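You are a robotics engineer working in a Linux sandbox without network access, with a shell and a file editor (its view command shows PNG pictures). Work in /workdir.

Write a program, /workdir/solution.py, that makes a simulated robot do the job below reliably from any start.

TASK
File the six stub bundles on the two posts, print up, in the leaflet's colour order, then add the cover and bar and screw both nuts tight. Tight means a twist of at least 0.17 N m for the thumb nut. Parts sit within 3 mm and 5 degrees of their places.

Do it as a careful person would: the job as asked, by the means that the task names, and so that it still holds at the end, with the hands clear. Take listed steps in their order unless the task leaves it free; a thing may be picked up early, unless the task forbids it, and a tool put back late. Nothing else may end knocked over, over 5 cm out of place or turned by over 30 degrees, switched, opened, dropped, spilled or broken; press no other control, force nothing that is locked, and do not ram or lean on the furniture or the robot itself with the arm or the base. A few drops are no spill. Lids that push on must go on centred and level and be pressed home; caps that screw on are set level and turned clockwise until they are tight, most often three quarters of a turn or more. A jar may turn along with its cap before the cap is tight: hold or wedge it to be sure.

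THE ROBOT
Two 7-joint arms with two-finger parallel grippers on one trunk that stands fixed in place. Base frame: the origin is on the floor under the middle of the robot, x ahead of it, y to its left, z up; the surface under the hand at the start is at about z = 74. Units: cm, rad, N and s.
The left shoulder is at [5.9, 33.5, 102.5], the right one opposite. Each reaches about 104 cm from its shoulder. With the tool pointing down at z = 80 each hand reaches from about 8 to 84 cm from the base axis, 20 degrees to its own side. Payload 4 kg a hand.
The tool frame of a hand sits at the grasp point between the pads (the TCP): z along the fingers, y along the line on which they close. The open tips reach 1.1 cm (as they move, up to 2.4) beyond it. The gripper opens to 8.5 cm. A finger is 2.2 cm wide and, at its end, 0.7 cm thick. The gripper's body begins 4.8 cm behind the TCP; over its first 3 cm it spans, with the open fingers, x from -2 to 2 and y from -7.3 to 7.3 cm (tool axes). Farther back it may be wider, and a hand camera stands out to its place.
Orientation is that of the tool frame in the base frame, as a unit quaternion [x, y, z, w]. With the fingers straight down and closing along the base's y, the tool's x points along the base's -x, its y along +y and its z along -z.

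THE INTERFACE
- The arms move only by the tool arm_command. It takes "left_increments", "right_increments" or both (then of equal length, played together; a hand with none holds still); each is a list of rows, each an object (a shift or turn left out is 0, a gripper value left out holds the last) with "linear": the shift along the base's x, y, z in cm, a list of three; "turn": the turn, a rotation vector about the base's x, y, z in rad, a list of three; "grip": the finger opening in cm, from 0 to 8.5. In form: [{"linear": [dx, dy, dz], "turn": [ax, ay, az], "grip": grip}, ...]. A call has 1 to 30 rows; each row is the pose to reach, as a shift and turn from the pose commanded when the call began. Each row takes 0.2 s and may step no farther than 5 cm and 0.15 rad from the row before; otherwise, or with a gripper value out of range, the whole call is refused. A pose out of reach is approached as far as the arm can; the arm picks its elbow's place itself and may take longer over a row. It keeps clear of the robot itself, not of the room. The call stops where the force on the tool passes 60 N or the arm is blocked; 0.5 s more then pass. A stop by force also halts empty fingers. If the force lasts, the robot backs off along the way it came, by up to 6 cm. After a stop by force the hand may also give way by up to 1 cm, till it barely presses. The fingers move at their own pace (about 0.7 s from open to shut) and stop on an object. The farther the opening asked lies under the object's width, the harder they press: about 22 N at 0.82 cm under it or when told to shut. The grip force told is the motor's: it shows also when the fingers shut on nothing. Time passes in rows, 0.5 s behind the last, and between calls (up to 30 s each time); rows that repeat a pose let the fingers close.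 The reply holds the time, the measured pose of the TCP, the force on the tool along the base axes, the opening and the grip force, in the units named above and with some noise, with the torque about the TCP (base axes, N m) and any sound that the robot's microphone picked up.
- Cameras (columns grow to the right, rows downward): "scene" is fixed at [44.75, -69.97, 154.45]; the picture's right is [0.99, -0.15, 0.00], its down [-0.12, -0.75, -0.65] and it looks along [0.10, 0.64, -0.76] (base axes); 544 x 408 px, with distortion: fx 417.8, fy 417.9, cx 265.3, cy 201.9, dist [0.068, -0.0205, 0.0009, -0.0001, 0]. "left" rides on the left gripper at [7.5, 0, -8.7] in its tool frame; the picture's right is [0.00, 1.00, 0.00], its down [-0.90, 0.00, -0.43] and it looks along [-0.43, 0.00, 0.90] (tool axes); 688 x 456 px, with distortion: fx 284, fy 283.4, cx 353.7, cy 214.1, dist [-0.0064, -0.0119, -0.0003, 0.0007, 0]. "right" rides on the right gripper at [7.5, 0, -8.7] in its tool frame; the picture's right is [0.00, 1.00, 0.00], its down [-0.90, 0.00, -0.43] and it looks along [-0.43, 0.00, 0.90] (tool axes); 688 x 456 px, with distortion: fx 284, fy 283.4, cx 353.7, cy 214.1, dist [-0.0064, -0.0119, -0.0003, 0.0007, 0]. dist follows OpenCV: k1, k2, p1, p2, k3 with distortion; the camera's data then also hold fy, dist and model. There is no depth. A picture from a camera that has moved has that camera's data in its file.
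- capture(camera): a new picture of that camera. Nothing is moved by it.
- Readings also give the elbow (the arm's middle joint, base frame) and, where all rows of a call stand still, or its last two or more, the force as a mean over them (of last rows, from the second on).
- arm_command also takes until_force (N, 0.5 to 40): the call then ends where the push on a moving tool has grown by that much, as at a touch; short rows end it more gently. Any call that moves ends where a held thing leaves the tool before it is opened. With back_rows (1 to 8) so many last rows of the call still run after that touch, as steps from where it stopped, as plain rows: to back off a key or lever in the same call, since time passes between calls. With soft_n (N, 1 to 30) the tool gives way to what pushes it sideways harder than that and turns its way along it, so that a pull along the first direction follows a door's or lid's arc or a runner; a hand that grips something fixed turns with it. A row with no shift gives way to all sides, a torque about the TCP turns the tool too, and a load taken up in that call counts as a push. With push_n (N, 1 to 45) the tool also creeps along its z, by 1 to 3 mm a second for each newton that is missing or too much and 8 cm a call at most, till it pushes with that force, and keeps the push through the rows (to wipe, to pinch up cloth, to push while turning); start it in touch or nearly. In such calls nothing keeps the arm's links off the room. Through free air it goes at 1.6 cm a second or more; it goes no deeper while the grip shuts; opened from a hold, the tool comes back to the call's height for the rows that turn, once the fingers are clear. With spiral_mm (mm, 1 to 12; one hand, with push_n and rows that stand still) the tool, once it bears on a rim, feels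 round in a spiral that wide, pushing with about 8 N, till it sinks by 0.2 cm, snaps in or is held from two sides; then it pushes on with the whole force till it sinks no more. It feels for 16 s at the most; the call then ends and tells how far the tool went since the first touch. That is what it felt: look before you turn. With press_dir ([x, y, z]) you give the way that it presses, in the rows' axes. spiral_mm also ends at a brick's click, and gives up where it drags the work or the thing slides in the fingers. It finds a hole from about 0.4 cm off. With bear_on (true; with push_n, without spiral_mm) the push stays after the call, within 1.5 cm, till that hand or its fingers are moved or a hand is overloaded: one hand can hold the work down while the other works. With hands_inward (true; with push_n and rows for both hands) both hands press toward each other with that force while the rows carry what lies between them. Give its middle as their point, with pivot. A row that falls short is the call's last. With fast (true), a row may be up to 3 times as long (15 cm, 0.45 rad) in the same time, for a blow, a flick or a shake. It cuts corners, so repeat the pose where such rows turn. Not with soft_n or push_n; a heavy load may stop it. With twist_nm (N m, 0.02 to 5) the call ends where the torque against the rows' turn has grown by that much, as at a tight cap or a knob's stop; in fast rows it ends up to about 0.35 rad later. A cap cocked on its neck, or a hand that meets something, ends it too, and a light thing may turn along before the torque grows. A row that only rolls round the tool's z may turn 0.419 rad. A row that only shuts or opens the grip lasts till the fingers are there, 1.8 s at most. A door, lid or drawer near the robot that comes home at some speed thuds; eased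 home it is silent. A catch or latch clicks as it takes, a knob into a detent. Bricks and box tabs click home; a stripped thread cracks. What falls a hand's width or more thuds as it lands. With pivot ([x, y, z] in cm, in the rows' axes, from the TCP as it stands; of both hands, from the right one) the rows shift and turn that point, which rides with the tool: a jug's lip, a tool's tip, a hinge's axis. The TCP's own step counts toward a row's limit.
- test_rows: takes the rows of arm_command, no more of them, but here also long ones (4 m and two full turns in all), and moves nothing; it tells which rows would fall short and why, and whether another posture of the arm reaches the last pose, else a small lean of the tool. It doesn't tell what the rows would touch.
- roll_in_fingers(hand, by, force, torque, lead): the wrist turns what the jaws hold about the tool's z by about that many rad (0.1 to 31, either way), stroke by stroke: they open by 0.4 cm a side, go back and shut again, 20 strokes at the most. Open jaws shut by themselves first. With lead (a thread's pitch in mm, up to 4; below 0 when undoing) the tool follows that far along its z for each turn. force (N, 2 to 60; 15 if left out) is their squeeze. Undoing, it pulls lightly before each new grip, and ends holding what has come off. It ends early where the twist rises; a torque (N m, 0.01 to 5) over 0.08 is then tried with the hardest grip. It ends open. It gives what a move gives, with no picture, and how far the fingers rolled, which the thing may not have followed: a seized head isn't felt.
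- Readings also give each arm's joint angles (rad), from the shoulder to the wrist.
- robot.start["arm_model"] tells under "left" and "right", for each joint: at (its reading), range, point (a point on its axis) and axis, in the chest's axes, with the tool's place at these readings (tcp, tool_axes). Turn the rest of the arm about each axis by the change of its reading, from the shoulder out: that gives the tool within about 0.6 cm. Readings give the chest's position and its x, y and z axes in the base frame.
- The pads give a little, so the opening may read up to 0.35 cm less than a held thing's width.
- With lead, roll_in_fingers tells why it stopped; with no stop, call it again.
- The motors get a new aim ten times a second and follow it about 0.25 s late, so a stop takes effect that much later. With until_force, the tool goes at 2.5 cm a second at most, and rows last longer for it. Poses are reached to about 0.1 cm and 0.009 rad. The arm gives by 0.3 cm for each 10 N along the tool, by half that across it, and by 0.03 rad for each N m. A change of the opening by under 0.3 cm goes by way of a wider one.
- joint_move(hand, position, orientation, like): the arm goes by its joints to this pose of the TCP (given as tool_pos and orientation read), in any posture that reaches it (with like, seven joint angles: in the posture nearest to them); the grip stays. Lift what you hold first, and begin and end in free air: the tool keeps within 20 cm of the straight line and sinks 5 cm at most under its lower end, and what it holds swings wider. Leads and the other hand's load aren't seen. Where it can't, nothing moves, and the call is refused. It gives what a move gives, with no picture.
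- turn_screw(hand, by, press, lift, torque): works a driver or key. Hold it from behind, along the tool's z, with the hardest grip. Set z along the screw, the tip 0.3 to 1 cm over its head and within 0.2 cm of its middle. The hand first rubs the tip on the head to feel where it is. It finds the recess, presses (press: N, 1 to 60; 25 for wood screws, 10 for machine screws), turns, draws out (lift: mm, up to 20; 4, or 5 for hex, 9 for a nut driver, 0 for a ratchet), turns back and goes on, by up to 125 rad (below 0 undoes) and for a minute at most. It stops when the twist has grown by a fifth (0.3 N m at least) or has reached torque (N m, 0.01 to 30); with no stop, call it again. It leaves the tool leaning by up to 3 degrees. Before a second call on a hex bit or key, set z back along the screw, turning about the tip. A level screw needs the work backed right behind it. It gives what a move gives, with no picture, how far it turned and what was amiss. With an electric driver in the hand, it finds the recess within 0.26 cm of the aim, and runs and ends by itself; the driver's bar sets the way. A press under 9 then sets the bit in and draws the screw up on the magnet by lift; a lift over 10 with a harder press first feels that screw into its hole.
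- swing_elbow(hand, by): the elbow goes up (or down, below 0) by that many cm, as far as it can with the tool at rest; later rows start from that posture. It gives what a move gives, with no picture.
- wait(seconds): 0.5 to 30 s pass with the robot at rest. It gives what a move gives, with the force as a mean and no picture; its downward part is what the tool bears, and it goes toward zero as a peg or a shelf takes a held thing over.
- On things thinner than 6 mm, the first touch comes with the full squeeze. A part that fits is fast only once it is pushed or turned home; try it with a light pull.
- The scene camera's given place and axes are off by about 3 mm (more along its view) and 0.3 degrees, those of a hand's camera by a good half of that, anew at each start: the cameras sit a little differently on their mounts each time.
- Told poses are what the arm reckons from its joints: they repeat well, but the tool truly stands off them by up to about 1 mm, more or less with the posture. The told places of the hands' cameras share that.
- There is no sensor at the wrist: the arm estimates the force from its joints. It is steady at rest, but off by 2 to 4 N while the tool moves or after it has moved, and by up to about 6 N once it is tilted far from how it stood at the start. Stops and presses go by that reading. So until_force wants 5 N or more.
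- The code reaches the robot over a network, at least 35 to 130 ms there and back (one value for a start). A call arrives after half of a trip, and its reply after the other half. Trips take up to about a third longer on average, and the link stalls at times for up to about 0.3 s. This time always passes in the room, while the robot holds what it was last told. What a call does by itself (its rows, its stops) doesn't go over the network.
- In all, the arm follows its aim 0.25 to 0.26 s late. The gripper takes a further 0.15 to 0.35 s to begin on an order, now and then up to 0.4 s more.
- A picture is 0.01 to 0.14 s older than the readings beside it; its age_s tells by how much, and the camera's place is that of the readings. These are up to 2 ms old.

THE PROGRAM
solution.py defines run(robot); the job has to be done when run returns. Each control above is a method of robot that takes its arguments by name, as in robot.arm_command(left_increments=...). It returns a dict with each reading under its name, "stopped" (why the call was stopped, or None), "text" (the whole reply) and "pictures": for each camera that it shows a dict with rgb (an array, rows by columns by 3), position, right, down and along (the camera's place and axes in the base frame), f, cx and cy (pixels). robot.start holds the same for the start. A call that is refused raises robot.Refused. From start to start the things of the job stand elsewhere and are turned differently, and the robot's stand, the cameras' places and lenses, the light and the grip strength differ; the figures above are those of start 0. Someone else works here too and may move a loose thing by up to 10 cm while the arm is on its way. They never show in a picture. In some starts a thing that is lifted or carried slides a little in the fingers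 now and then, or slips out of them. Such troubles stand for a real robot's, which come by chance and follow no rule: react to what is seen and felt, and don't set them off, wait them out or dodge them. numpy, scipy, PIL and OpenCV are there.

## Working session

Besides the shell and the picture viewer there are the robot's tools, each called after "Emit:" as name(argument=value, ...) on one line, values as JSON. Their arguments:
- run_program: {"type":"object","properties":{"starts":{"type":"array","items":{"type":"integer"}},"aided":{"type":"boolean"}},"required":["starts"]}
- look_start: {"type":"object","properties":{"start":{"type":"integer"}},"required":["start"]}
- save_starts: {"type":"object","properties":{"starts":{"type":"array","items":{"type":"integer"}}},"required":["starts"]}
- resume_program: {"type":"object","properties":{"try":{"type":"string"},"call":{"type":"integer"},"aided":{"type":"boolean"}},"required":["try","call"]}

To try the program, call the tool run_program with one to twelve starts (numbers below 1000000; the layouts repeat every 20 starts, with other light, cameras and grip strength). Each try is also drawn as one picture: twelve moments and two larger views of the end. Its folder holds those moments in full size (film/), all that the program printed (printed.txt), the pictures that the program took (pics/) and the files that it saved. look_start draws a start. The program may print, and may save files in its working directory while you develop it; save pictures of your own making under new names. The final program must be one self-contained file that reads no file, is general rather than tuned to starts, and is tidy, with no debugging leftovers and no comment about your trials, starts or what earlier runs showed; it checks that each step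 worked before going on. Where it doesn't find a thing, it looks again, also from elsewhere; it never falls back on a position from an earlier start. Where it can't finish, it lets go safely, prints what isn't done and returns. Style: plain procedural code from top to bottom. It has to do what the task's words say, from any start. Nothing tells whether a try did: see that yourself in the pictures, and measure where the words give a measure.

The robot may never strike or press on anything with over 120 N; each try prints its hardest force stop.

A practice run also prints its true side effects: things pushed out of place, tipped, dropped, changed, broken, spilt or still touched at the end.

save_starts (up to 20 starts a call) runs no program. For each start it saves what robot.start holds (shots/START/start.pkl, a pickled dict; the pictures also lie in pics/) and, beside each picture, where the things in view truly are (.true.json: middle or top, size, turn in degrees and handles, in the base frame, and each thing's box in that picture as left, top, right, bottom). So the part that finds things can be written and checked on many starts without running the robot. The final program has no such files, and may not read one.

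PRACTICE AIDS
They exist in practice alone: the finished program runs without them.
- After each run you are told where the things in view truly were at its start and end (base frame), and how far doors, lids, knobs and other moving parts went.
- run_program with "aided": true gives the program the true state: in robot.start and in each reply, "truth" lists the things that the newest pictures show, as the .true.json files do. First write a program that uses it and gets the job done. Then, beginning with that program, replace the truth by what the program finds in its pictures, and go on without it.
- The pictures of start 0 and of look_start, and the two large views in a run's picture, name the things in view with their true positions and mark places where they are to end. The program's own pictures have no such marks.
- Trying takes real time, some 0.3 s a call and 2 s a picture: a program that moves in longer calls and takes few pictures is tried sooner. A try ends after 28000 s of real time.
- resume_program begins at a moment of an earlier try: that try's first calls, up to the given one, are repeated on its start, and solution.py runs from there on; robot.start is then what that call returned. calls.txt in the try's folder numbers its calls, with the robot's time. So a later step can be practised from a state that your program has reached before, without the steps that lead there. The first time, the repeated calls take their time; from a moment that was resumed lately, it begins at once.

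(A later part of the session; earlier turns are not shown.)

```bash
cd /workdir/dev; cat s3_plan.py
```

```text
# ---------------------------------------------------------------- choosing grasps and places

def opening_for(kind):
    return SIZE[kind][1] + 1.3


def on_table(job, name, pose):
    return tilt_of(pose) < 0.03 and pose[2, 3] - SIZE[kind_of(name)][2] < job["table"] + 0.2


def on_edge(name, pose):
    return tilt_of(pose) > 0.75 and (kind_of(name) == "nut" or abs(pose[2, 1]) > abs(pose[2, 0]))


def grasp_of(kind, yaw=0.0, pitch=0.0, roll=0.0, shift=0.0, bite=0.0):
    """The tool's pose in a part's frame, closing across its width.

    The tips go past its top edges by the bite or, with none given, down to what the part lies on.
    """
    width, thickness = SIZE[kind][1:]
    sine, cosine = abs(np.sin(roll)), np.cos(roll)
    if bite:
        depth = (sine * width - cosine * thickness) / 2 + bite
    else:
        depth = (thickness / 2 - sine * (width / 2 + 0.7) - {"bundle": 0.05, "nut": 0.15}.get(kind, 0.02)) / cosine
    along, height = shift - 0.8 * np.clip(pitch / 0.3, -1, 1), 1.1 * abs(np.sin(pitch)) - depth
    tips = frame((along, 0, height), turn([0, pitch, 0]) @ DOWN)
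    return flat(z=-thickness / 2, yaw=yaw) @ frame(rotation=turn([roll, 0, 0])) @ tips @ flat(z=-tip_reach(width))


def held_squarely(kind, held):
    """Whether a part that sits so in the fingers can be slid down the posts."""
    width, thickness = SIZE[kind][1:]
    slant, bite = held @ frame(rotation=DOWN), tip_reach(width) - held[2, 3]
    return (tilt_of(slant) < 0.08 and abs(slant[1, 2]) * width < 0.15 and abs(held[0, 3]) < 0.9
            and 0.4 * thickness < bite < thickness + 0.3)


def grasp_yaws(kind):
    return np.arange(12) * np.pi / 6 if kind == "nut" else [0.0, np.pi]


def grasp_room(job, name, pose):
    """The room that the open hand has at this pose, and on its way there."""
    balls = hand_balls(opening_for(kind_of(name)))
    way = np.array([pose @ flat(z=-back) for back in (0, 1, 3, 6, 9)])
    bulky = balls[balls[:, 3] > 1.5]
    return min(clearance(obstacles(job, name), balls, way), lowest_of(bulky, pose) - job["table"] - 1.0,
               clearance(obstacles(job, name), bulky, way) - 0.5)


def closing_room(job, name, pose):
    """The room that the finger tips have, also over the table, while they close at this pose."""
    balls = np.vstack([hand_balls(SIZE[kind_of(name)][1]), hand_balls(opening_for(kind_of(name)))])
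    return min(clearance(obstacles(job, name), balls, pose) + 0.1, lowest_of(balls, pose) - job["table"])


def seats(job, name):
    """Where the part may end, in the file's frame, each with the post that a nut would take."""
    kind = kind_of(name)
    top = stack_height(job["stack"]) + SIZE[kind][2]
    if kind == "nut":
        return [(flat(x, y, THREAD_START + SIZE[kind][2], yaw), post) for post, (x, y) in enumerate(POSTS)
                for yaw in grasp_yaws(kind) if post not in job["nutted"]]
    if kind == "bar":
        return [(flat(0, POSTS[0][1], top, yaw), None) for yaw in (0, np.pi)]
    return [(flat(z=top), None)]


def over_posts(job, hand, name, held, seat, gap):
    """The tool's pose that brings the held part's underside this far above the tips of the posts."""
    thickness = SIZE[kind_of(name)][2]
    part = job["things"]["file"] @ raised(seat, POST_HEIGHT + gap + thickness - seat[2, 3])
    return within_reach(job, hand, part @ inverse(held), apply(held, -UP * thickness))


def choose_seat(job, hand, name, held, start):
    """The seat that this hand can best bring the part to, its post, and the tilt that it takes; or None."""
    options = []
    for seat, post in seats(job, name):
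        if length(apply(job["things"]["file"], seat[:3, 3]) - job["shoulder"][hand]) > WRIST_REACH[1] + 6:
            continue
        pose = over_posts(job, hand, name, held, seat, 0.3)
        tilt = tilt_of(pose @ held)
        if (tilt < (0.06 if kind_of(name) == "nut" else 0.02) and reachable(job, hand, pose)
                and clearance(solids_of(job, "leaflet"), hand_balls(7.0), np.array([pose, raised(pose, -7)])) > 0.3):
            turning = abs(wrist_posture(job, hand, pose)[1] - wrist_posture(job, hand, start)[1])
            options.append((turning + 100 * tilt + 0.3 * wrist_posture(job, hand, pose)[1] ** 2, seat, post, tilt))
    return min(options, key=lambda option: option[0])[1:] if options else None


def grasp_slants(kind, lying):
    """Choices of pitch, roll, shift and bite, each with its cost, the plainest first."""
    width, thickness = SIZE[kind][1:]
    steepest = 0.55 * (thickness - 0.25) / (width + 0.8) if lying else 0.36
    bites = [0] if lying else np.unique([min(0.45, thickness), 0.45, 0.62, 0.82])
    slants = lattice(span(0.54 if lying else 0.84, 0.06), [0] if kind == "nut" else span(steepest, 0.03),
                     {"nut": [0], "bar": [-4, 0, 4]}.get(kind, span(4.4, 2.2)), bites)
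    costs = np.abs(slants[:, :3]) @ [3.0, 2 * width, 1.4 / width] + 2 * slants[:, 0] ** 2 + 4 * slants[:, 1] ** 2
    if not lying:
        upright = (np.abs(slants[:, :3]) * [1, width, 1] < [0.07, 0.15, 1]).all(1)
        costs += 3 * np.abs(slants[:, 3] - np.where(upright, max(0.45, thickness - 0.05), 0.82))
    return zip(np.sort(costs), slants[costs.argsort()])


def choose_grasp(job, name, part):
    """The hand and the tool's pose to take a part with, square and fit for filing it if that can be; or None."""
    kind, lying = kind_of(name), on_table(job, name, part)
    least, best = np.inf, None
    for cost, slant in grasp_slants(kind, lying):
        if cost > least:
            break
        slanted = grasp_of(kind, 0.0, *slant)
        square = held_squarely(kind, inverse(slanted))
        if cost + 3 * (not square) > least:
            continue
        for hand, yaw in itertools.product(SIDE, grasp_yaws(kind)):
            pose = part @ flat(yaw=yaw) @ slanted
            if not reachable(job, hand, pose):
                continue
            room = 9.0 if lying else closing_room(job, name, pose)
            room = min(room, grasp_room(job, name, pose) - 0.2 * lying) if room > 0 else room
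            total = cost + 0.1 * wrist_posture(job, hand, pose)[1] ** 2 + 40 * max(0.0, 0.25 - room)
            total += 0.2 * (hand != job["hand"])
            if room > 0 and total < least:
                choice = square and choose_seat(job, hand, name, inverse(pose) @ part, pose)
                total += min(2.5, 100 * choice[2]) if choice else 3
                if total < least:
                    least, best = total, (hand, pose)
    return best


def free_places(job, name):
    """Poses for the part on bare table, within the area that the things were found in, and their room."""
    kind = kind_of(name)
    spots = [spot for spot in lattice(np.arange(30, 75, 2.0), span(46, 2.0))
             if cv2.pointPolygonTest(job["area"], tuple(spot), True) > 1.0]
    poses = np.array([flat(z=job["table"] + SIZE[kind][2], yaw=yaw) for yaw in np.arange(12) * np.pi / 6])
    poses = np.repeat(poses[None], len(spots), 0)
    poses[:, :, :2, 3] = np.array(spots)[:, None]
    poses = poses.reshape(-1, 4, 4)
    face = apply(poses, face_of(kind, 1.5))
    room = np.min([box_distance(solid, face).min(1) for solid in obstacles(job, name)], 0)
    return poses[room > 1.5], room[room > 1.5]


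def as_set_down(held):
    """How the part would sit with its sides flat on the pads, and pitched no more than the camera has room for."""
    pitch = min(np.arctan2(held[0, 2], -held[2, 2]), 0.65)
    righting = turn(np.cross(held[:3, 2], [np.sin(pitch), 0, -np.cos(pitch)]))
    return frame(2 * UP, righting) @ frame(-2 * UP) @ held


def choose_place(job, load, shunned):
    """The tool's pose to set the load down so that a hand can take it upright and file it."""
    hand, name, kind = load["hand"], load["name"], kind_of(load["name"])
    start = tool(job, hand)
    places, room = free_places(job, name)
    poses = places @ inverse(as_set_down(load["held"]))
    turning = np.abs(wrap(np.arctan2(poses[:, 1, 1], poses[:, 0, 1]) - np.arctan2(start[1, 1], start[0, 1])))
    costs = (length(poses[:, :3, 3] - start[:3, 3]) + length(places[:, :3, 3] - job["things"]["file"][:3, 3])
             + 12 * turning + 15 * np.maximum(0, 4.5 - room))
    for place, pose in zip(places[costs.argsort()], poses[costs.argsort()]):
        if not reachable(job, hand, raised(pose, 3)) or any(apart(pose, other)[0] < 10 for other in shunned):
            continue
        for taker, yaw in itertools.product(SIDE, (0, np.pi)):
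            grasp = grasp_of(kind, yaw)
            taking = place @ grasp
            if (length(wrist_way(job, taker, taking)) < WRIST_REACH[1] - 2 and reachable(job, taker, taking)
                    and abs(wrist_posture(job, taker, taking)[1]) < 2.5 and grasp_room(job, name, taking) > 0.7
                    and grasp_room(job, name, pose) > 0.5 and choose_seat(job, taker, name, inverse(grasp), taking)):
                return pose
    raise Trouble("there is no free place to set it down")


def drag_shifts(job, name):
    """Shifts along the table that free the part from what it lies on or beside, the best first."""
    part, ways = job["things"][name], circle((0, 0), 1, 24)[:, :3]
    if on_edge(name, part):
        ways = ways[np.abs(ways @ part[:3, 2]) > 0.75 * np.sin(tilt_of(part))]
    shifts = ways[:, None] * np.arange(13)[:, None]
    face = apply(part, face_of(kind_of(name), 0.9)) * [1, 1, 0] + UP * (job["table"] + 0.5)
    gaps = np.array([box_distance(solid, shifts[:, :, None] + face) for solid in obstacles(job, name)])
    ramming = np.cumsum(np.maximum(np.diff(np.clip(0.5 - gaps, 0, 1).mean(-1)), 0).sum(0), -1)[:, 2:]
    crowding = np.clip(2.5 - gaps.min((0, -1)), 0, 4)[:, 3:]
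    shifts = shifts[:, 3:].reshape(-1, 3)
    inside = np.array([cv2.pointPolygonTest(job["area"], tuple(end), True) for end in (part[:3, 3] + shifts)[:, :2]])
    costs = (30 * ramming + crowding).ravel() + 0.1 * length(shifts) + 0.3 * np.maximum(4 - inside, 0)
    return shifts[costs.argsort()]


def tips_on(job, hand, point, yaw):
    """The pose of the nearly shut hand that has the lowest of its finger tips on the point."""
    pose = tool_pose(point, yaw)
    for _ in range(3):
        tips = apply(pose, finger_tips(1.0))
        pose = frame(point - np.average(tips, 0, np.exp(20 * (tips[:, 2].min() - tips[:, 2])))) @ pose
        pose = within_reach(job, hand, pose, UP * tip_reach(1.0))
    return pose


def choose_drag(job, name):
    """The hand and the tool's poses that drag a part with the finger tips bearing on it; or None."""
    kind, part = kind_of(name), job["things"][name]
    middle, solids, balls = part[:3, 3], obstacles(job, name), hand_balls(1.0)
    if on_edge(name, part):
        corners = apply(part, corners_of(kind))
        middle = corners[corners[:, 2].argsort()[-4:]].mean(0)
    alongs = [0.0] if kind == "nut" else np.array([0, -0.2, 0.2, -0.38, 0.38]) * SIZE[kind][0]
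    holds = [(along, hand, tips_on(job, hand, middle + along * part[:3, 0], bearing(job, hand, middle) + np.pi + roll))
             for along, hand, roll in itertools.product(alongs, SIDE, span(1.6, 0.4))]
    for shift in drag_shifts(job, name)[:40]:
        options = []
        for along, hand, pose in holds:
            way = np.array([raised(pose, 4)] + [frame(share * shift) @ pose for share in np.linspace(0, 1, 8)])
            room, lean = clearance(solids, balls, way), length(lean_and_yaw(pose)[0])
            if room > 0.1 and stretch(job, hand, middle) < 82 and reachable(job, hand, way[-1]):
                astride = abs(pose[:3, 0] @ part[:3, 0]) if kind != "nut" else abs(pose[:3, 1] @ part[:3, 2])
                options.append((0.2 * abs(along) + astride + 3 * lean - 3 * min(room, 0.8), hand, way[1:]))
        if options:
            return min(options, key=lambda option: option[0])[1:]
    return None


def choose_shove(job, name):
    """The hand and the tool's poses that shove a part by its end, along what it leans on."""
    kind, part = kind_of(name), job["things"][name]
    solids, balls, options = obstacles(job, name), hand_balls(1.0), []
    middle = apply(part, corners_of(kind)).mean(0) - 0.4 * UP
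    steps = np.linspace(-2.5 - SIZE[kind][0] / 2, 4.0, 12)
    for sense, aside, hand, quarter in itertools.product((-1, 1), span(0.8, 0.4), SIDE, range(4)):
        way = sense * unit(part[:3, 0] * [1, 1, 0])
        points = middle + aside * np.cross(UP, way) + steps[:, None] * way
        poses = [tips_on(job, hand, point, yaw_of(part) + quarter * np.pi / 2) for point in points]
        room = clearance(solids, balls, np.array([raised(poses[0], 4)] + poses))
        if room > 0.1 and all(reachable(job, hand, pose) for pose in poses):
            ahead = (points + way * SIZE[kind][0]) * [1, 1, 0] + UP * job["table"]
            gap = min(box_distance(solid, ahead).min() for solid in obstacles(job, name, "file"))
            inside = cv2.pointPolygonTest(job["area"], tuple(ahead[-1, :2]), True)
            cost = abs(aside) + 3 * max(length(lean_and_yaw(pose)[0]) for pose in poses) - 3 * min(room, 0.6)
            options.append((cost - min(gap, 4.0) - 0.5 * min(inside, 0.0), hand, poses))
    if not options:
        raise Trouble("no hand can get at it")
    return min(options, key=lambda option: option[0])[1:]
```

```bash
cd /workdir/dev; cat s5_job.py
```

```text
# ---------------------------------------------------------------- handling the parts

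def fit_load(view, load):
    """Measure how the load sits in the fingers, and hide from the view what lies behind it."""
    name, kind = load["name"], kind_of(load["name"])
    model, expected = outline(kind), view["tool"] @ load["held"]
    pose, support = refine([view], model, best_match(view, model, nudged(expected, lattice(
        span(0.5, 0.07), span(0.5, 0.07), [0], [0], [0], [0]))), [0.5, 0.5, 0.05, 0.01, 0.01, 0.03], expected)
    if support < 0.85 and kind != "nut":
        slides = lattice(span(2.0, 0.12), [0], span(0.8, 0.16), [0], span(0.3, 0.025), [0])
        pads = view["tool"] @ flat(z=tip_reach(load["width"]) - 0.4)
        slid = best_match(view, model, nudged(pads, slides) @ inverse(pads) @ expected)
        slid, slid_support = refine([view], model, slid, [0.5, 0.2, 0.3, 0.05, 0.1, 0.03])
        if slid_support > support + 0.05:
            pose, support = slid, slid_support
    if support < 0.5 or support + colour_match(view, name, pose) < 0.85:
        raise Trouble("it does not sit in the fingers as it should")
    load["held"] = inverse(view["tool"]) @ pose
    view["solids"] = [box(pose @ flat(z=0.1), np.add(SIZE[kind], 0.3))]


def check_hold(view, load):
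    """Measure the load again. One picture doesn't tell well enough how a nut sits that has slid at all."""
    kind, before = kind_of(load["name"]), load["held"]
    fit_load(view, load)
    if not held_squarely(kind, load["held"]) or (kind == "nut" and apart(before, load["held"])[0] > 0.08):
        raise Trouble("it slid in the fingers")


def work_free(job, name):
    """Drag a part to a freer place with the finger tips bearing on it, or else shove it; see how it lies then."""
    drag = choose_drag(job, name)
    hand, poses = drag or choose_shove(job, name)
    take_over(job, hand)
    rise(job, hand)
    set_grip(job, hand, 1.0)
    travel(job, hand, within_reach(job, hand, raised(poses[0], 2.5)))
    shift = (poses[-1] - poses[0])[:3, 3] * [1, 1, 0]
    if drag:
        feel_down(job, hand, 3.5)
        shares = np.linspace(0, 1, int(length(shift) / 0.5) + 1)[1:]
        send(job, hand, [{"linear": (share * shift).tolist()} for share in shares], push_n=8.0, press_dir=[0, 0, -1])
        job["aim"][hand] = tool(job, hand)
    else:
        follow(job, hand, path(job, hand, poses, 0.5), touch=10.0)
    job["things"][name] = frame(shift) @ job["things"][name]
    job["handled"].add(name)
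    rise(job, hand)
    find_again(job, name)


def approach(job, name):
    """Bring a hand over the part; gives the hand, the pose to grasp at, and the near view if it showed the part."""
    view, hidden = None, False
    for _ in range(8):
        part = job["things"][name]
        choice = choose_grasp(job, name, part)
        if choice is None:
            work_free(job, name)
            view = None
            continue
        hand, grasp = choice
        if view and hand == job["hand"]:
            return hand, grasp, view
        take_over(job, hand)
        over = within_reach(job, hand, grasp @ flat(z=-6.0), (0, 0, 8.0))
        travel(job, hand, over, grip=max(6.0, opening_for(kind_of(name))))
        if hidden or not lies_level(job, name, part):
            return hand, grasp, None
        view = look_past(job, hand, "leaflet", "file")
        pose, belief = fit_part(view, name, part, [level - part[2, 3] for level in levels(job, name)], room=1.5)
        if belief > 0.55:
            note(job, name, pose)
        else:
            find_again(job, name)
            view, hidden = None, apart(job["things"][name], part)[0] < 0.5
    raise Trouble("it could not be made out from near by")


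def lies_overturned(job, hand, name, grasp, view):
    """Whether the part lies with its print down, or a nut that has been handled with its collar up."""
    kind, part = kind_of(name), job["things"][name]
    if kind in ("bundle", "cover"):
        return ink_share(view, part) < 0.025
    if kind == "bar" or name not in job["handled"]:
        return False
    # The tips pass by a collar and come down on the wider head.
    travel(job, hand, raised(grasp, 2.4), grip=1.7)
    centre_on(job, hand, raised(grasp, 1.8))
    felt = feel_down(job, hand, 1.4)
    move(job, hand, raised(grasp, 2.4))
    return felt < part[2, 3] - NUT_COLLAR_HEIGHT / 2


def close_on(job, hand, name, part):
    """Shut the fingers on the part that is at this pose; gives the load."""
    kind = kind_of(name)
    set_grip(job, hand, SIZE[kind][1] - (0.6 if kind == "cover" else 0.9))
    width = job["now"][hand + "_width"]
    if abs(width - SIZE[kind][1]) > 0.4:
        raise Trouble("the fingers did not close on it")
    return {"hand": hand, "name": name, "width": width, "held": inverse(tool(job, hand)) @ part}


def pick_up(job, name):
    """Grasp the part and lift it; gives the load, whether it is held squarely, and whether it is overturned."""
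    kind = kind_of(name)
    hand, grasp, view = approach(job, name)
    part, opening = job["things"][name], opening_for(kind)
    square = bool(view) and lies_level(job, name, part) and held_squarely(kind, inverse(grasp) @ part)
    overturned = square and lies_overturned(job, hand, name, grasp, view)
    travel(job, hand, grasp @ flat(z=-SIZE[kind][2] - 1.0), grip=opening if opening < 6 else None)
    if on_table(job, name, part):
        # The open tips feel for the table, and then make room for what they gain in closing.
        touching = raised(grasp, job["table"] - apply(grasp, finger_tips(opening))[:, 2].min())
        touched = follow(job, hand, path(job, hand, [grasp, raised(touching, -0.6)], 0.3), touch=7.0)
        higher = tool(job, hand)[2, 3] - touching[2, 3] if touched else 0.0
        if higher > 0.25:
            raise Trouble("a finger came down on something")
        part = raised(part, higher)
        move(job, hand, raised(grasp, higher + NUT_COLLAR_HEIGHT * (overturned and kind == "nut")))
    elif move(job, hand, grasp, step=0.3, touch=7.0) and apart(tool(job, hand), grasp)[0] > 0.3:
        raise Trouble("a finger came down on something")
    load = close_on(job, hand, name, part)
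    if square and not overturned:
        fit_load(look(job, hand), load)
    job["load"] = load
    job["handled"].add(name)
    move(job, hand, within_reach(job, hand, raised(tool(job, hand), 3.5)), step=1.2)
    if not square:
        rise(job, hand)
    return load, square and held_squarely(kind, load["held"]), overturned


def turn_over(job, load):
    """Pass the load to the other hand, which takes it from its other face; gives the new load."""
    giver, taker, kind = load["hand"], OTHER[load["hand"]], kind_of(load["name"])
    place = np.array([50.0, 0.0, job["table"] + 21])
    travel(job, giver, tool_pose(place + [0, 5 * SIDE[giver], 0], np.pi))
    travel(job, giver, tool_pose(place, np.pi, (-SIDE[giver] * np.pi / 2, 0, 0)))
    turned = other_face(kind, tool(job, giver) @ load["held"])
    # A nut is taken crosswise, by the half of its head that stands out; a plate beside the giver's fingers.
    shift, bite, axis = (0.0, 0.5, 2) if kind == "nut" else (3.3, SIZE[kind][2] + 0.3, 0)
    grasps = [turned @ grasp_of(kind, yaw, shift=shift, bite=bite) for yaw in grasp_yaws(kind)]
    grasp = max(grasps, key=lambda pose: pose[axis, 0])
    travel(job, taker, grasp @ flat(z=-6.0), grip=min(8.5, opening_for(kind) + 1.5))
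    travel(job, taker, grasp)
    job["load"], job["hand"] = close_on(job, taker, load["name"], turned), taker
    set_grip(job, giver, 8.5)
    travel(job, giver, tool(job, giver) @ flat(z=-8.0))
    park(job, giver)
    travel(job, taker, tool_pose(place + [0, 5 * SIDE[taker], 0], np.pi))
    return job["load"]


def let_go(job):
    """Open the fingers; till more is known, the part is taken to lie on the table below them."""
    load, job["load"] = job["load"], None
    place = tool(job, load["hand"]) @ load["held"]
    job["things"][load["name"]] = flat(*place[:2, 3], levels(job, load["name"])[0], yaw_of(place))
    set_grip(job, load["hand"], opening_for(kind_of(load["name"])))


def put_down(job, load):
    """Set the load on bare table, from where it can be taken anew."""
    hand, shunned = load["hand"], []
    for _ in range(3):
        goal = choose_place(job, load, shunned)
        travel(job, hand, raised(goal, 3.2))
        move(job, hand, raised(goal, -0.5), step=0.4, touch=7.0)
        lowest = lowest_of(hand_balls(load["width"]), tool(job, hand))
        if min(lowest - job["table"], tool(job, hand)[2, 3] - goal[2, 3]) < 0.5:
            break
        shunned.append(goal)
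        move(job, hand, raised(goal, 4.0))
    else:
        move(job, hand, goal, step=0.4, touch=7.0)
    let_go(job)
    move(job, hand, tool(job, hand) @ flat(z=-4.0), step=2.0)


def look_beside_load(job, load, seat, number):
    """From one side of the file or the other, measure the held part and the posts in one picture."""
    hand, kind = load["hand"], kind_of(load["name"])
    over = over_posts(job, hand, load["name"], load["held"], seat, 1.5)
    middle = apply(inverse(over), job["things"]["file"][:3, 3])
    back, aside = {"nut": (8.0, 4.0), "bar": (4.0, 8.0)}.get(kind, (2.0, 11.0))
    sides = [over @ flat(middle[0] - back, middle[1] + side * aside) for side in (-1, 1)]
    sides.sort(key=lambda pose: apply(inverse(job["things"]["file"]), pose[:3, 3])[1]
               + 20 * max(0.0, length(wrist_way(job, hand, pose)) - WRIST_REACH[1]))
    sides = [above_everything(job, hand, within_reach(job, hand, pose)) for pose in sides]
    sides = [pose for pose in sides if reachable(job, hand, pose)
             and clearance(solids_of(job, "leaflet"), hand_balls(6.0, load), pose) > 1.5] or [over]
    travel(job, hand, sides[(number + job["mishaps"]) % len(sides)])
    view = look(job, hand)
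    check_hold(view, load)
    return sight_file(job, view)


def height_on_file(job, load):
    """How far the underside of the held part is above the file's base."""
    part = tool(job, load["hand"]) @ load["held"]
    return part[2, 3] - SIZE[kind_of(load["name"])][2] - job["things"]["file"][2, 3]


def find_posts(job, load, seat):
    """Lower the held part till the posts enter its holes, trying round about if they don't; gives the aim."""
    hand, name = load["hand"], load["name"]
    rings = [circle((0, 0), radius, count)[:, :2] for radius, count in ((0.12, 6), (0.23, 8), (0.35, 12))]
    unseen = 0
    for number, offsets in enumerate(ring[half::2] for ring in rings for half in (0, 1)):
        if not look_beside_load(job, load, seat, number):
            unseen += 1
            if unseen == 2:
                raise Trouble("the file is not where it was")
            continue
        move(job, hand, over_posts(job, hand, name, load["held"], seat, 1.5))
        for x, y in [(0.0, 0.0), *offsets]:
            aim = flat(x, y) @ seat
            centre_on(job, hand, over_posts(job, hand, name, load["held"], aim, 0.3))
            move(job, hand, over_posts(job, hand, name, load["held"], aim, -0.7), step=0.14, touch=6.0)
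            if height_on_file(job, load) < POST_HEIGHT - 0.45:
                return aim
        move(job, hand, over_posts(job, hand, name, load["held"], aim, 1.5), step=1.0)
    raise Trouble("its holes did not find the posts")


def slide_down(job, load, aim):
    """Slide the held part down the posts till it rests, easing it sideways where it catches."""
    hand, name = load["hand"], load["name"]
    floor = aim[2, 3] - SIZE[kind_of(name)][2]
    tries = [(0.0, 0.0, 8.0), (0.0, 0.0, 12.0)] + [(x, y, 14.0) for x, y in circle((0, 0), 0.08, 5)[:, :2]]
    for x, y, force in tries:
        eased, goal = (over_posts(job, hand, name, load["held"], flat(x, y) @ aim, height - POST_HEIGHT)
                       for height in (height_on_file(job, load) + 0.25, floor - 0.3))
        if x or y:
            move(job, hand, eased)
        move(job, hand, goal, step=0.4, touch=force)
        if height_on_file(job, load) < floor + 0.1:
            return
    if height_on_file(job, load) > floor + (0.2 if kind_of(name) == "nut" else 0.3):
        raise Trouble("it jammed on the posts")


def lies_at(job, view, name, seat):
    """Whether the view shows the part at this seat of the file."""
    model, expected = rim(kind_of(name)), job["things"]["file"] @ seat
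    start = best_match(view, model, nudged(expected, lattice(span(0.3, 0.1), span(0.3, 0.1), [0], [0], [0], [0])))
    pose, support = refine([view], model, start, [0.3, 0.3, 0.1, 0.01, 0.01, 0.05], expected)
    distance, angle = apart(pose, expected)
    return support > 0.55 and distance < 0.4 and angle < 0.08 and colour_match(view, name, pose) > 0.8


def count_if_filed(job, view, name):
    """Enter the part in the stack if the view shows it on the posts; tells whether it does."""
    for seat, post in seats(job, name):
        if lies_at(job, view, name, seat):
            del job["things"][name]
            job["stack"].append(name)
            job["nutted"] |= {post} - {None}
            return True
    return False


def screw_down(job, post):
    """Turn the nut on this post; tells whether it withstood the torque and is felt to be down on the bar."""
    seat = (*POSTS[post], stack_height(job["stack"]) + SIZE["nut"][2])
    point = apply(job["things"]["file"], seat)
    hand = min(SIDE, key=lambda side: max(70, stretch(job, side, point)) + 0.5 * (side != job["hand"]))
    take_over(job, hand)
    yaw = bearing(job, hand, point) + np.pi
    travel(job, hand, within_reach(job, hand, tool_pose(point + 6 * UP, yaw)), grip=6.0)
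    if not sight_file(job, look(job, hand)):
        raise Trouble("the file is not where it was")
    point = apply(job["things"]["file"], seat)
    grasp = within_reach(job, hand, flat(*point, yaw) @ raised(grasp_of("nut"), 0.15))
    travel(job, hand, raised(grasp, 2.5), grip=opening_for("nut"))
    start = raised(grasp, 0.0 if post in job["tight"] else 0.45)
    if move(job, hand, start, step=0.4, touch=8.0):
        raise Trouble("a finger came down on something")
    centre_on(job, hand, start)
    for _ in range(4):
        job["now"] = job["robot"].roll_in_fingers(hand=hand, by=31.0, lead=THREAD_PITCH_MM, torque=ASKED_TORQUE)
        job["aim"][hand] = tool(job, hand)
        if job["now"]["stopped"] or job["aim"][hand][2, 3] < grasp[2, 3] - 0.15:
            break
    told = job["now"]["stopped"] or ""
    twisted = "torque asked for" in told or any(float(nm) >= ENOUGH_TORQUE for nm in re.findall(r"(\d\.\d+) N m", told))
    move(job, hand, raised(grasp, 2.2))
    set_grip(job, hand, 1.0)
    down = abs(feel_down(job, hand, 1.7) - point[2]) < 0.2
    rise(job, hand)
    return twisted and down


# ---------------------------------------------------------------- the job

def recover(job):
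    """After a mishap: open the fingers that hold no load, lift the hand clear, and set down what is still held."""
    if job["load"] and not holding(job):
        let_go(job)
    for hand in SIDE:
        if not load_of(job, hand) and job["now"][hand + "_grip_force"] > 2:
            set_grip(job, hand, min(8.5, job["now"][hand + "_width"] + 1.5))
    rise(job, job["hand"])
    park(job, OTHER[job["hand"]])
    if job["load"]:
        put_down(job, job["load"])


def prepare(job):
    """Read the leaflet, find the things and adjust the cameras, starting over after a mishap; gives the order."""
    for again in range(3):
        try:
            if again:
                recover(job)
            order = find_leaflet(job)
            missing = survey(job, ["file"] + PARTS)
            if missing:
                raise Trouble("not found: " + ", ".join(missing))
            corners = np.vstack([apply(job["things"][name], rim(kind_of(name))[:, :3]) for name in ["file"] + PARTS])
            job["area"] = cv2.convexHull(corners[:, :2].astype(np.float32))
            feel_table(job, job["hand"])
            for hand in (job["hand"], OTHER[job["hand"]]):
                calibrate(job, hand)
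            survey(job, PARTS)
            examine_file(job)
            return order
        except (Trouble, job["robot"].Refused) as trouble:
            print("preparing: %s" % trouble)
    raise Trouble("the work could not be prepared")


def carry(job, name):
    """Take the part to the file or, if it isn't held as that needs, to a handier place; tells whether it is filed."""
    load, square, overturned = pick_up(job, name)
    hand = load["hand"]
    choice = square and not overturned and choose_seat(job, hand, name, load["held"], tool(job, hand))
    if not choice:
        put_down(job, turn_over(job, load) if overturned else load)
        return False
    slide_down(job, load, find_posts(job, load, choice[0]))
    if kind_of(name) == "nut":
        # The depth reached shows that the post is in the nut only if the nut has not given way in the fingers.
        check_hold(look(job, hand), load)
    let_go(job)
    rise(job, hand)
    if not count_if_filed(job, look(job, hand), name):
        raise Trouble("it does not lie on the file")
    return True


def add_part(job, name):
    """Put one part on the file. The more often it can't even be lifted, the more is done before the next go."""
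    job["mishaps"] = misses = 0
    job["unreached"].clear()
    for _ in range(24):
        try:
            if job["mishaps"]:
                recover(job)
                if count_if_filed(job, examine_file(job), name):
                    return
                if misses in (2, 6):
                    survey(job, [other for other in PARTS if other in job["things"] and other != name])
                find_again(job, name)
                if misses in (3, 5, 7):
                    work_free(job, name)
            if carry(job, name):
                return
            job["mishaps"] = misses = 0
        except (Trouble, job["robot"].Refused) as trouble:
            print("%s: %s" % (name, trouble))
            job["mishaps"] += 1
            misses = 0 if job["load"] else misses + 1
            if misses > 10:
                break
    raise Trouble("%s could not be put on the file" % name)


def screw_tight(job, post):
    """Turn the nut on this post till it is tight, looking for the file anew after a go that failed."""
    for again in range(5):
        try:
            if again:
                recover(job)
                examine_file(job)
            if screw_down(job, post):
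                job["tight"].add(post)
                return
        except (Trouble, job["robot"].Refused) as trouble:
            print("tightening: %s" % trouble)
    job["tight"].discard(post)


def stand_back(job):
    """Empty the hands, if need be by lowering the load where it is, and take them out of the way."""
    for again in range(3):
        try:
            if again and holding(job):
                move(job, job["hand"], raised(tool(job, job["hand"]), -30), step=0.5, touch=7.0)
                let_go(job)
            recover(job)
            return park(job, job["hand"])
        except (Trouble, job["robot"].Refused) as trouble:
            print("standing back: %s" % trouble)


def new_job(robot):
    start = robot.start
    job = {"robot": robot, "now": start, "table": ROUGH_TABLE_HEIGHT, "hand": "right", "load": None,
           "things": {}, "stack": [], "nutted": set(), "tight": set(), "handled": set(), "searched": [],
           "unreached": [], "mishaps": 0, "correction": {hand: np.zeros(9) for hand in SIDE}}
    job["shoulder"] = {hand: np.add(start["chest position"], start["arm_model"][hand]["point"][0][:2] + [0.0])
                       for hand in SIDE}
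    job["mount"] = {hand: inverse(tool(job, hand)) @ told_camera_pose(start["pictures"][hand]) for hand in SIDE}
    job["aim"] = {hand: tool(job, hand) for hand in SIDE}
    return job


def run(robot):
    job = new_job(robot)
    try:
        order = prepare(job)
        for name in order + PARTS[len(order):]:
            add_part(job, name)
        # Each nut is tried once more when both are down.
        for post in (0, 1, 0, 1):
            screw_tight(job, post)
        if len(job["tight"]) < len(POSTS):
            raise Trouble("a nut did not come tight")
        print("Filed %s, the cover and the bar; both nuts are tight." % ", ".join(order))
    except (Trouble, robot.Refused) as trouble:
        print("Stopped: %s. Not on the file: %s. Nuts not tight: %d." % (
            trouble, ", ".join(name for name in PARTS if name not in job["stack"]) or "nothing", 2 - len(job["tight"])))
    stand_back(job)
```

```bash
cd /workdir/dev; cat s0_head.py s2_motion.py
```

```text
"""File six stub bundles on a two-post file, add the cover and the bar, and screw both nuts tight.

The hands' cameras read the leaflet and find the parts by fitting their outlines to the pictures. Each part
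is measured in the fingers, lowered onto the posts by feel, and looked at before the next one is fetched.
A part that is lost or moved on the way is searched for and taken anew.

Lengths are in cm. A pose is a 4 x 4 matrix in the base frame. The frame of a part lies in the middle
of its top face, with x along the part and y toward its holes.
"""
import itertools
import re

import cv2
import numpy as np
from scipy.optimize import least_squares
from scipy.spatial.transform import Rotation

# The parts: length, width, thickness, and the middles of their holes.
SIZE = {"bundle": (15.0, 5.6, 0.9), "cover": (15.4, 5.8, 0.3), "bar": (11.0, 1.6, 0.5),
        "nut": (2.45, 2.45, 1.4), "file": (18.0, 8.5, 1.4), "leaflet": (42.0, 30.0, 0.4)}
POSTS = [(-3.5, 1.6), (3.5, 1.6)]
HOLES = {"bundle": POSTS, "cover": POSTS, "bar": [(-3.5, 0.0), (3.5, 0.0)], "nut": [(0.0, 0.0)], "file": []}
POST_HEIGHT, POST_RADIUS = 7.4, 0.25
FILE_HEIGHT = SIZE["file"][2] + POST_HEIGHT
NUT_COLLAR_HEIGHT = 0.4
REST_HEIGHT = 1.2
LEAFLET_CELL, LEAFLET_SLOPE = (10.2, 8.8), np.radians(60)
THREAD_START, THREAD_PITCH_MM = 6.6, 0.8
ASKED_TORQUE, ENOUGH_TORQUE = 0.3, 0.24

BUNDLES = ["blue", "green", "orange", "pink", "purple", "yellow"]
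PARTS = BUNDLES + ["cover", "bar", "first nut", "second nut"]

# Hue and its tolerance in degrees, and least saturation, with the table taken as grey.
COLOUR = {"blue": (211, 22, 0.27), "green": (127, 35, 0.16), "orange": (27, 12, 0.38), "pink": (330, 24, 0.1),
          "purple": (270, 22, 0.18), "yellow": (54, 12, 0.38), "cover": (2, 14, 0.33), "nut": (47, 19, 0.25),
          "brass": (49, 16, 0.25)}

# The robot.
UP = np.array([0.0, 0.0, 1.0])
DOWN = np.diag([-1.0, 1.0, -1.0])
SIDE = {"left": 1.0, "right": -1.0}
OTHER = {"left": "right", "right": "left"}
UPPER_ARM, FOREARM, WRIST_TO_TOOL = 42.08, 31.44, 30.95
WRIST_REACH = (27.0, 72.8)
ROUGH_TABLE_HEIGHT = 74.0


class Trouble(Exception):
    """A step did not work."""


# ---------------------------------------------------------------- geometry

def turn(vector):
    return Rotation.from_rotvec(np.array(vector, float)).as_matrix()


def turn_of(matrix):
    return Rotation.from_matrix(matrix[:3, :3]).as_rotvec()


def frame(position=(0, 0, 0), rotation=None):
    pose = np.eye(4)
    pose[:3, 3] = position
    if rotation is not None:
        pose[:3, :3] = rotation
    return pose


def flat(x=0.0, y=0.0, z=0.0, yaw=0.0):
    return frame((x, y, z), turn(UP * yaw))


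def raised(pose, height):
    return frame(UP * height) @ pose


def inverse(pose):
    return np.linalg.inv(pose)


def apply(pose, points):
    """Points moved by one pose, or by each of a stack of poses."""
    moved = np.asarray(points, float) @ np.swapaxes(pose[..., :3, :3], -1, -2)
    return moved + (pose[:, None, :3, 3] if pose.ndim == 3 else pose[:3, 3])


def nudged(pose, changes):
    """The pose after a shift and turn along its own axes, or after each of several."""
    changes = np.asarray(changes, float)
    steps = np.zeros(changes.shape[:-1] + (4, 4))
    steps[..., :3, :3], steps[..., :3, 3], steps[..., 3, 3] = turn(changes[..., 3:]), changes[..., :3], 1
    return pose @ steps


def length(vectors):
    return np.linalg.norm(vectors, axis=-1)


def unit(vectors):
    return vectors / np.maximum(length(vectors), 1e-9)[..., None]


def wrap(angle):
    return (angle + np.pi) % (2 * np.pi) - np.pi


def yaw_of(pose):
    return np.arctan2(pose[1, 0], pose[0, 0])


def tilt_of(pose):
    return np.arccos(np.clip(pose[2, 2], -1, 1))


def apart(first, second):
    """The distance and the angle between two poses."""
    return length(first[:3, 3] - second[:3, 3]), length(turn_of(inverse(first) @ second))


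def halfway(first, second):
    step = inverse(first) @ second
    return nudged(first, np.r_[step[:3, 3], turn_of(step)] / 2)


def span(half, step):
    """Values from -half to half, about a step apart, with 0 among them."""
    count = int(round(half / step))
    return np.arange(-count, count + 1) * half / max(count, 1)


def lattice(*axes):
    return np.stack(np.meshgrid(*axes, indexing="ij"), -1).reshape(-1, len(axes)).astype(float)


def box(pose, size):
    """A box, as its middle and half sizes, whose top face lies at the pose."""
    return pose @ flat(z=-size[2] / 2), np.array(size) / 2


def box_distance(solid, points):
    beyond = np.abs(apply(inverse(solid[0]), points)) - solid[1]
    return length(np.maximum(beyond, 0)) + np.minimum(beyond.max(-1), 0)


def box_hides(solid, eye, points):
    """Whether the box lies between the eye and each of the points."""
    eye, points = apply(inverse(solid[0]), eye), apply(inverse(solid[0]), points)
    way = points - eye + 1e-9
    first, second = (-solid[1] - eye) / way, (solid[1] - eye) / way
    enters, leaves = np.minimum(first, second).max(-1), np.maximum(first, second).min(-1)
    return (enters < leaves) & (enters < 1) & (leaves > 0)


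def kind_of(name):
    return "bundle" if name in BUNDLES else name.split()[-1]


def face_of(kind, step):
    """Points that cover a part's top face."""
    return lattice(span(SIZE[kind][0] / 2, step), span(SIZE[kind][1] / 2, step), [0])


def tool(job, hand):
    now = job["now"]
    return frame(now[hand + "_tool_pos"], Rotation.from_quat(now[hand + "_orientation"]).as_matrix())


def tip_reach(opening):
    """How far the finger tips stand beyond the tool point at this opening."""
    return np.interp(opening, [0, 1.6, 3.25, 4.5, 5.65, 7.05, 8.5], [2.39, 2.39, 2.3, 2.15, 1.94, 1.59, 1.09])


# ---------------------------------------------------------------- reach and room

def tool_pose(position, yaw, lean=(0, 0, 0)):
    return frame(position, turn(lean) @ turn(UP * yaw) @ DOWN)


def lean_and_yaw(pose):
    axis = np.cross(-UP, pose[:3, 2])
    lean = unit(axis) * np.arctan2(length(axis), -pose[2, 2])
    return lean, yaw_of(turn(-lean) @ pose[:3, :3] @ DOWN)


def wrist_way(job, hand, pose):
    """From the shoulder to the wrist, with the tool at this pose."""
    return pose[..., :3, 3] - WRIST_TO_TOOL * pose[..., :3, 2] - job["shoulder"][hand]


def bearing(job, hand, point):
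    way = point - job["shoulder"][hand]
    return np.arctan2(way[1], way[0])


def stretch(job, hand, point):
    return length((point - job["shoulder"][hand])[:2])


def wrist_posture(job, hand, pose):
    """With the elbow up: the sine of the wrist's downward bend, and the hand's roll from mid-range."""
    way = wrist_way(job, hand, pose)
    cosine = (way @ way + FOREARM ** 2 - UPPER_ARM ** 2) / (2 * length(way) * FOREARM)
    aside = unit(np.cross(UP, way))
    hinge = np.cross(turn(aside * np.arccos(np.clip(cosine, -1, 1))) @ unit(way), pose[:3, 2])
    return hinge @ aside, np.arctan2(hinge @ pose[:3, 0], -hinge @ pose[:3, 1])


def roll_of(job, hand):
    return -SIDE[hand] * job["now"][hand + "_joint angles"][6]


def reachable(job, hand, pose):
    if not WRIST_REACH[0] < length(wrist_way(job, hand, pose)) <= WRIST_REACH[1]:
        return False
    bend, roll = wrist_posture(job, hand, pose)
    missed = any(side == hand and np.less(apart(pose, goal), (7.0, 0.5)).all() for side, goal in job["unreached"])
    return bend > 0.3 and abs(roll) < 2.85 and not missed


def within_reach(job, hand, pose, pivot=(0, 0, 2.0)):
    """The pose, leaned outward about a point of the tool by as much as the arm's length calls for."""
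    point = apply(pose, pivot)
    for _ in range(250):
        way = wrist_way(job, hand, pose)
        if length(way) <= WRIST_REACH[1]:
            break
        pose = frame(point, turn(0.004 * unit(np.cross(way, UP)))) @ frame(-point) @ pose
    return pose


def solids_of(job, name):
    pose = job["things"][name]
    if name == "rest":
        rails = [box(pose @ flat(x=x), (1.0, 12.0, REST_HEIGHT)) for x in (-2, 2)]
        return rails + [box(pose @ flat(y=y, z=-0.6), (12.0, 1.0, 0.6)) for y in (-4.3, 4.3)]
    solids = [box(pose, SIZE[kind_of(name)])]
    if name == "file":
        pile = stack_height(plates_of(job["stack"]))
        solids += [box(pose @ flat(z=pile), SIZE["cover"][:2] + (pile + 0.1,)),
                   box(pose @ flat(0, POSTS[0][1], stack_height(job["stack"])), SIZE["bar"])]
        solids += [box(pose @ flat(x, y, POST_HEIGHT), (2.5 if post in job["nutted"] else 0.6,) * 2 + (POST_HEIGHT,))
                   for post, (x, y) in enumerate(POSTS)]
    return solids


def obstacles(job, *left_out):
    return [solid for name in job["things"] if name not in left_out for solid in solids_of(job, name)]


def hand_balls(opening, load=None):
    """Balls (x, y, z, radius), in the tool's frame, that fill the hand, its camera and what it holds."""
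    pad, tip = opening / 2, tip_reach(opening)
    half = [(x, pad + 0.35, tip - 0.35 - back, 0.35) for x in (-0.75, 0, 0.75) for back in (0, 0.7, 1.4)]
    half += [(0, pad + 0.9, tip - 3.0, 1.1), (0, pad + 1.4, tip - 5.2, 1.7), (0, 0.6 * pad + 2.7, -6.5, 2.0),
             (5.5, 2.5, -15, 3.0)]
    balls = half + [(x, -y, z, radius) for x, y, z, radius in half]
    balls += [(0, 0, -8.5, 3.7), (0, 0, -13, 4.8), (0, 0, -19, 4.8), (0, 0, -25, 5.0), (8, 0, -9.9, 3.2),
              (-5, 0, -12, 2.8)]
    if load:
        kind = kind_of(load["name"])
        radius = SIZE[kind][2] / 2
        balls += [(*point, radius) for point in apply(load["held"], rim(kind)[::2, :3] - UP * radius)]
    return np.array(balls)


def finger_tips(opening):
    """The outer corners of the finger tips, in the tool's frame."""
    return lattice([-1.1, 1.1], [-opening / 2 - 0.7, opening / 2 + 0.7], [tip_reach(opening)])


def lowest_of(balls, pose):
    return (apply(pose, balls[:, :3])[:, 2] - balls[:, 3]).min()


def clearance(solids, balls, poses):
    middles = apply(poses, balls[:, :3])
    return min([(box_distance(solid, middles) - balls[:, 3]).min() for solid in solids], default=99.0)


# ---------------------------------------------------------------- moving

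def send(job, hand, rows, **options):
    job["now"] = job["robot"].arm_command(**{hand + "_increments": rows}, **options)
    return job["now"]["stopped"]


def load_of(job, hand):
    return job["load"] if job["load"] and job["load"]["hand"] == hand else None


def holding(job):
    load = job["load"]
    return bool(load) and job["now"][load["hand"] + "_width"] > load["width"] - 0.3


def path(job, hand, corners, step=4.5):
    """Tool poses, a row apart, from the present one through the corners; the hand rolls the way it can."""
    start, poses = tool(job, hand), []
    roll = roll_of(job, hand) + wrap(wrist_posture(job, hand, start)[1] - roll_of(job, hand))
    for goal in corners:
        (lean, yaw), (new_lean, new_yaw) = lean_and_yaw(start), lean_and_yaw(goal)
        way, swing = goal[:3, 3] - start[:3, 3], wrap(new_yaw - yaw)
        if abs(swing) > 0.1 or length(way[:2]) > 3:
            new_roll = wrist_posture(job, hand, goal)[1]
            needed = new_roll - roll + bearing(job, hand, goal[:3, 3]) - bearing(job, hand, start[:3, 3])
            swing, roll = needed + wrap(swing - needed), new_roll
        count = int(max(length(way) / step, (abs(swing) + length(new_lean - lean)) / 0.14)) + 1
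        poses += [tool_pose(start[:3, 3] + share * way, yaw + share * swing, lean + share * (new_lean - lean))
                  for share in np.arange(1, count + 1) / count]
        start = goal
    return poses


def follow(job, hand, poses, grip=None, touch=None):
    """Go through the poses. With touch (N), stop at a touch and tell whether there was one."""
    options = {"until_force": touch} if touch else {}
    for first in range(0, len(poses), 21):
        aim, piece = job["aim"][hand], poses[first:first + 21]
        rows = [{"linear": (pose[:3, 3] - aim[:3, 3]).tolist(), "turn": turn_of(pose @ inverse(aim)).tolist()}
                for pose in piece]
        if grip is not None and first == 0:
            rows[0]["grip"] = float(grip)
        stopped = send(job, hand, rows, **options)
        # Rows count from the commanded pose, which is known only through what was asked and what is measured.
        reached = tool(job, hand)
        distance, angle = apart(piece[-1], reached)
        job["aim"][hand] = reached if stopped or distance > 0.4 or angle > 0.02 else halfway(piece[-1], reached)
        if job["load"] and not holding(job):
            raise Trouble("it left the fingers")
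        if stopped and not touch:
            raise Trouble(stopped)
        if stopped:
            return True
    return False


def move(job, hand, goal, step=4.5, grip=None, touch=None):
    return follow(job, hand, path(job, hand, [goal], step), grip, touch)


def above_everything(job, hand, pose):
    """The pose, raised till the hand and its load would pass over the posts."""
    lowest = lowest_of(hand_balls(4.0, load_of(job, hand)), pose)
    return within_reach(job, hand, raised(pose, max(0.0, job["table"] + FILE_HEIGHT + 1.6 - lowest)))


def travel(job, hand, goal, grip=None):
    """Go to the goal by the first route that keeps clear of the known things, and come to rest."""
    start = tool(job, hand)
    first, last = above_everything(job, hand, start), above_everything(job, hand, goal)
    inward = [frame(-unit(wrist_way(job, hand, pose) * [1, 1, 0]) * 12 + 3 * UP) @ pose for pose in (first, last)]
    solids = obstacles(job, job["load"] and job["load"]["name"])
    shapes = [hand_balls(opening, load_of(job, hand)) for opening in {job["now"][hand + "_width"], grip} - {None}]
    enough = [min(1.5, clearance(solids, balls, np.array([start, goal])) - 0.1) for balls in shapes]

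    def room_on(way):
        poses = np.array(path(job, hand, way, 1.0))
        return np.minimum(enough, [clearance(solids, balls, poses) for balls in shapes]).sum()

    route = max([goal], [first, goal], [last, goal], [first, last, goal], [first, *inward, last, goal], key=room_on)
    follow(job, hand, path(job, hand, route) + [goal], grip)
    if apart(tool(job, hand), goal)[0] > 1.0 or apart(tool(job, hand), goal)[1] > 0.06:
        job["unreached"].append((hand, goal))
        raise Trouble("the %s arm fell short of its goal" % hand)


def centre_on(job, hand, goal):
    """Repeat a small move till the finger tips stand where the goal has them."""
    for _ in range(3):
        follow(job, hand, path(job, hand, [goal], 2.0) + [goal])
        off = apply(tool(job, hand), (0, 0, 2)) - apply(goal, (0, 0, 2))
        if length(off[:2]) < 0.05 and apart(tool(job, hand), goal)[1] < 0.008:
            return


def set_grip(job, hand, opening):
    send(job, hand, [{"grip": float(opening)}])


def rise(job, hand):
    pose = tool(job, hand)
    if apart(pose, above_everything(job, hand, pose))[0] > 0.5:
        follow(job, hand, path(job, hand, [within_reach(job, hand, raised(pose, 1.0)),
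                                           above_everything(job, hand, pose)]))


def wound_up(job, hand):
    """Whether the arm has drifted into a posture in which its joints run out of range."""
    angles = np.array(job["now"][hand + "_joint angles"])
    return angles[[1, 5]].min() < 0 or np.abs(angles[[0, 2, 4]]).max() > 2.0


def park(job, hand):
    """Take the hand aside, and unwind its arm there if need be."""
    place = job["shoulder"][hand] + [32, SIDE[hand] * 16, 0]
    ahead, roll = bearing(job, hand, place), np.clip(roll_of(job, hand), -2.4, 2.4)
    goal = tool_pose(place, ahead + np.pi + roll)
    if length(tool(job, hand)[:3, 3] - place) > 3:
        rise(job, hand)
        travel(job, hand, goal)
    if wound_up(job, hand):
        elbow_up = [-SIDE[hand] * float(ahead), 0.15, 0.0, 1.8, 0.0, 1.2, -SIDE[hand] * float(roll)]
        job["now"] = job["robot"].joint_move(hand=hand, position=place.tolist(), like=elbow_up,
                                             orientation=Rotation.from_matrix(goal[:3, :3]).as_quat().tolist())
        job["aim"][hand] = tool(job, hand)
        job["unreached"].clear()


def take_over(job, hand):
    """Make this hand the working one, with the other out of its way."""
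    park(job, OTHER[hand])
    job["hand"] = hand
    if wound_up(job, hand):
        park(job, hand)


def feel_down(job, hand, depth):
    """Lower the empty hand till it touches, by this depth at most; gives the height of the finger tips."""
    move(job, hand, raised(tool(job, hand), -depth), step=0.22, touch=7.0)
    return apply(tool(job, hand), finger_tips(job["now"][hand + "_width"]))[:, 2].min()
```

```bash
cd /workdir; ls runs | tail -20; cat dev/build.py; cat dev/x9.py; cat dev/z_dbg.py | head -80; ls runs/029_226 | tail -12; tail -5 runs/029_226/calls.txt
```

```text
024_start229
024_start230
024_start231
025_start231
026_start231
027_start220
027_start221
027_start223
027_start225
027_start228
027_start231
028_start231
029_start220
029_start221
029_start223
029_start224
029_start225
029_start226
029_start228
029_start231
import sys,glob,re
# build.py final | dev | resume job.pkl script.py
src=''.join(open(f).read() for f in sorted(glob.glob('/workdir/dev/s[0-9]_*.py')))
if sys.argv[1]!='final':
    src+=open('/workdir/dev/z_dbg.py').read()
    src+='\nSKIP=%r\n'%(sys.argv[1]=='skip')
    if sys.argv[1]=='resume':
        src+='\nRESUME=%r\nRESUME_CALL=%d\n'%(open(sys.argv[2],'rb').read(), int(re.findall(r'(\d+)\.pkl',sys.argv[2])[0]))+open(sys.argv[3]).read()
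    else: src+='\nRESUME=None\n'+(open(sys.argv[2]).read() if sys.argv[2:] else '')
compile(src,'solution.py','exec')
open('/workdir/solution.py','w').write(src)
print(len(src.splitlines()),'lines')

def resumed(job):
    job["aim"] = {hand: tool(job, hand) for hand in SIDE}
    find_again(job, "cover")
    add_part(job, "cover")
    stand_back(job)


# ================================================================ DEV ONLY
import pickle, sys, time, traceback, os
np.set_printoptions(precision=2, suppress=True, linewidth=200)
import builtins
_LOG = open("log.txt", "w", buffering=1)
def print(*a):
    builtins.print(*a, file=_LOG)
    if str(a[0]).startswith(("Filed", "Stopped")): builtins.print(*a)
_S = {"n": 0, "calls": 0, "job": None, "t": 0.0, "truth": None}


def _p(pose):
    return "(%.2f %.2f %.2f y%.1f t%.1f)" % (*pose[:3, 3], np.degrees(yaw_of(pose)), np.degrees(tilt_of(pose)))


def _log(*a):
    print("[%d %.0fs]" % (_S["calls"], _S["t"]), *a)


def _draw(view, model, pose, text):
    k = 2
    im = cv2.resize(np.ascontiguousarray(view['lens']['rgb'][:, :, ::-1]), None, fx=k, fy=k, interpolation=cv2.INTER_CUBIC)
    X = apply(pose, model[:, :3]); px = (project(view, X) + 0.5) * k - 0.5
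    for q, v in zip(px, visible(view, X)):
        if v: cv2.circle(im, (int(q[0] * 16), int(q[1] * 16)), 18, (0, 255, 0), -1, cv2.LINE_AA, 4)
    cv2.putText(im, text, (10, 50), 0, 0.9, (0, 0, 255), 2)
    _S["n"] += 1
    cv2.imwrite("o%03d_c%03d_%s.jpg" % (_S["n"], _S["calls"], text.split(":")[0].replace(" ", "_")), im, [1, 85])


def _near_truth(pose):
    if not _S["truth"]: return ""
    ts = _S["truth"]["things"] if isinstance(_S["truth"], dict) else _S["truth"]
    t = min(ts, key=lambda t: np.hypot(*(np.array(t["centre"][:2]) - pose[:2, 3])) + abs(min(t["foot_top_z"][1], 75.4 if t["name"].startswith("two") else 999) - pose[2, 3]))
    return "TRUE %s %s top%s y%s t%s" % (t["name"][:6], t["centre"][:2], t["foot_top_z"][1], t["yaw"], t["tilt"])


class _Robot:
    def __init__(self, robot):
        self._r, self.start, self.Refused = robot, robot.start, robot.Refused

    def __getattr__(self, name):
        def call(**kw):
            _S["calls"] += 1
            try:
                r = getattr(self._r, name)(**kw)
            except self.Refused as e:
                _log("REFUSED", name, e); raise
            _S["t"] = r.get("time_s", _S["t"])
            if r.get("truth"): _S["truth"] = r["truth"]
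            if name != "capture":
                h = kw.get("hand") or ("left" if "left_increments" in kw else "right")
                who = [f.name for f in traceback.extract_stack()[-7:-1] if f.name not in ("send", "follow", "move", "w", "run", "add_part")]
                print("    . %d %s %s %s w%.2f g%.0f F%s Tz%.2f q7=%.2f %.1fs %s %s" % (_S["calls"], ">".join(who[-2:]), h[0], r[h + "_tool_pos"], r[h + "_width"], r[h + "_grip_force"], r[h + "_force"], r[h + "_torque"][2], r[h + "_joint angles"][6], _S["t"], (r["stopped"] or "").replace("the force on the tool changed by as much as was asked", "touch")[:150], r.get("sound", "")))
                if name != "arm_command":
                    print("      ", {k: v for k, v in r.items() if not k.startswith(("left", "right", "chest", "text", "truth", "pic"))}, r[h + "_torque"])
            return r
        return call


def _wrap(name, after=None, before=None):
    f = globals()[name]
    def w(*a, **k):
        if before: before(*a, **k)
        t = time.process_time()
        try:
            r = f(*a, **k)
        except Trouble:
            if name == "fit_load": after(None, 0, *a, **k)
            raise
        if after: after(r, time.process_time() - t, *a, **k)
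        return r
    globals()[name] = w


def _caller():
    return sys._getframe(3).f_code.co_name
ls: cannot access 'runs/029_226': No such file or directory
tail: cannot open 'runs/029_226/calls.txt' for reading: No such file or directory
```

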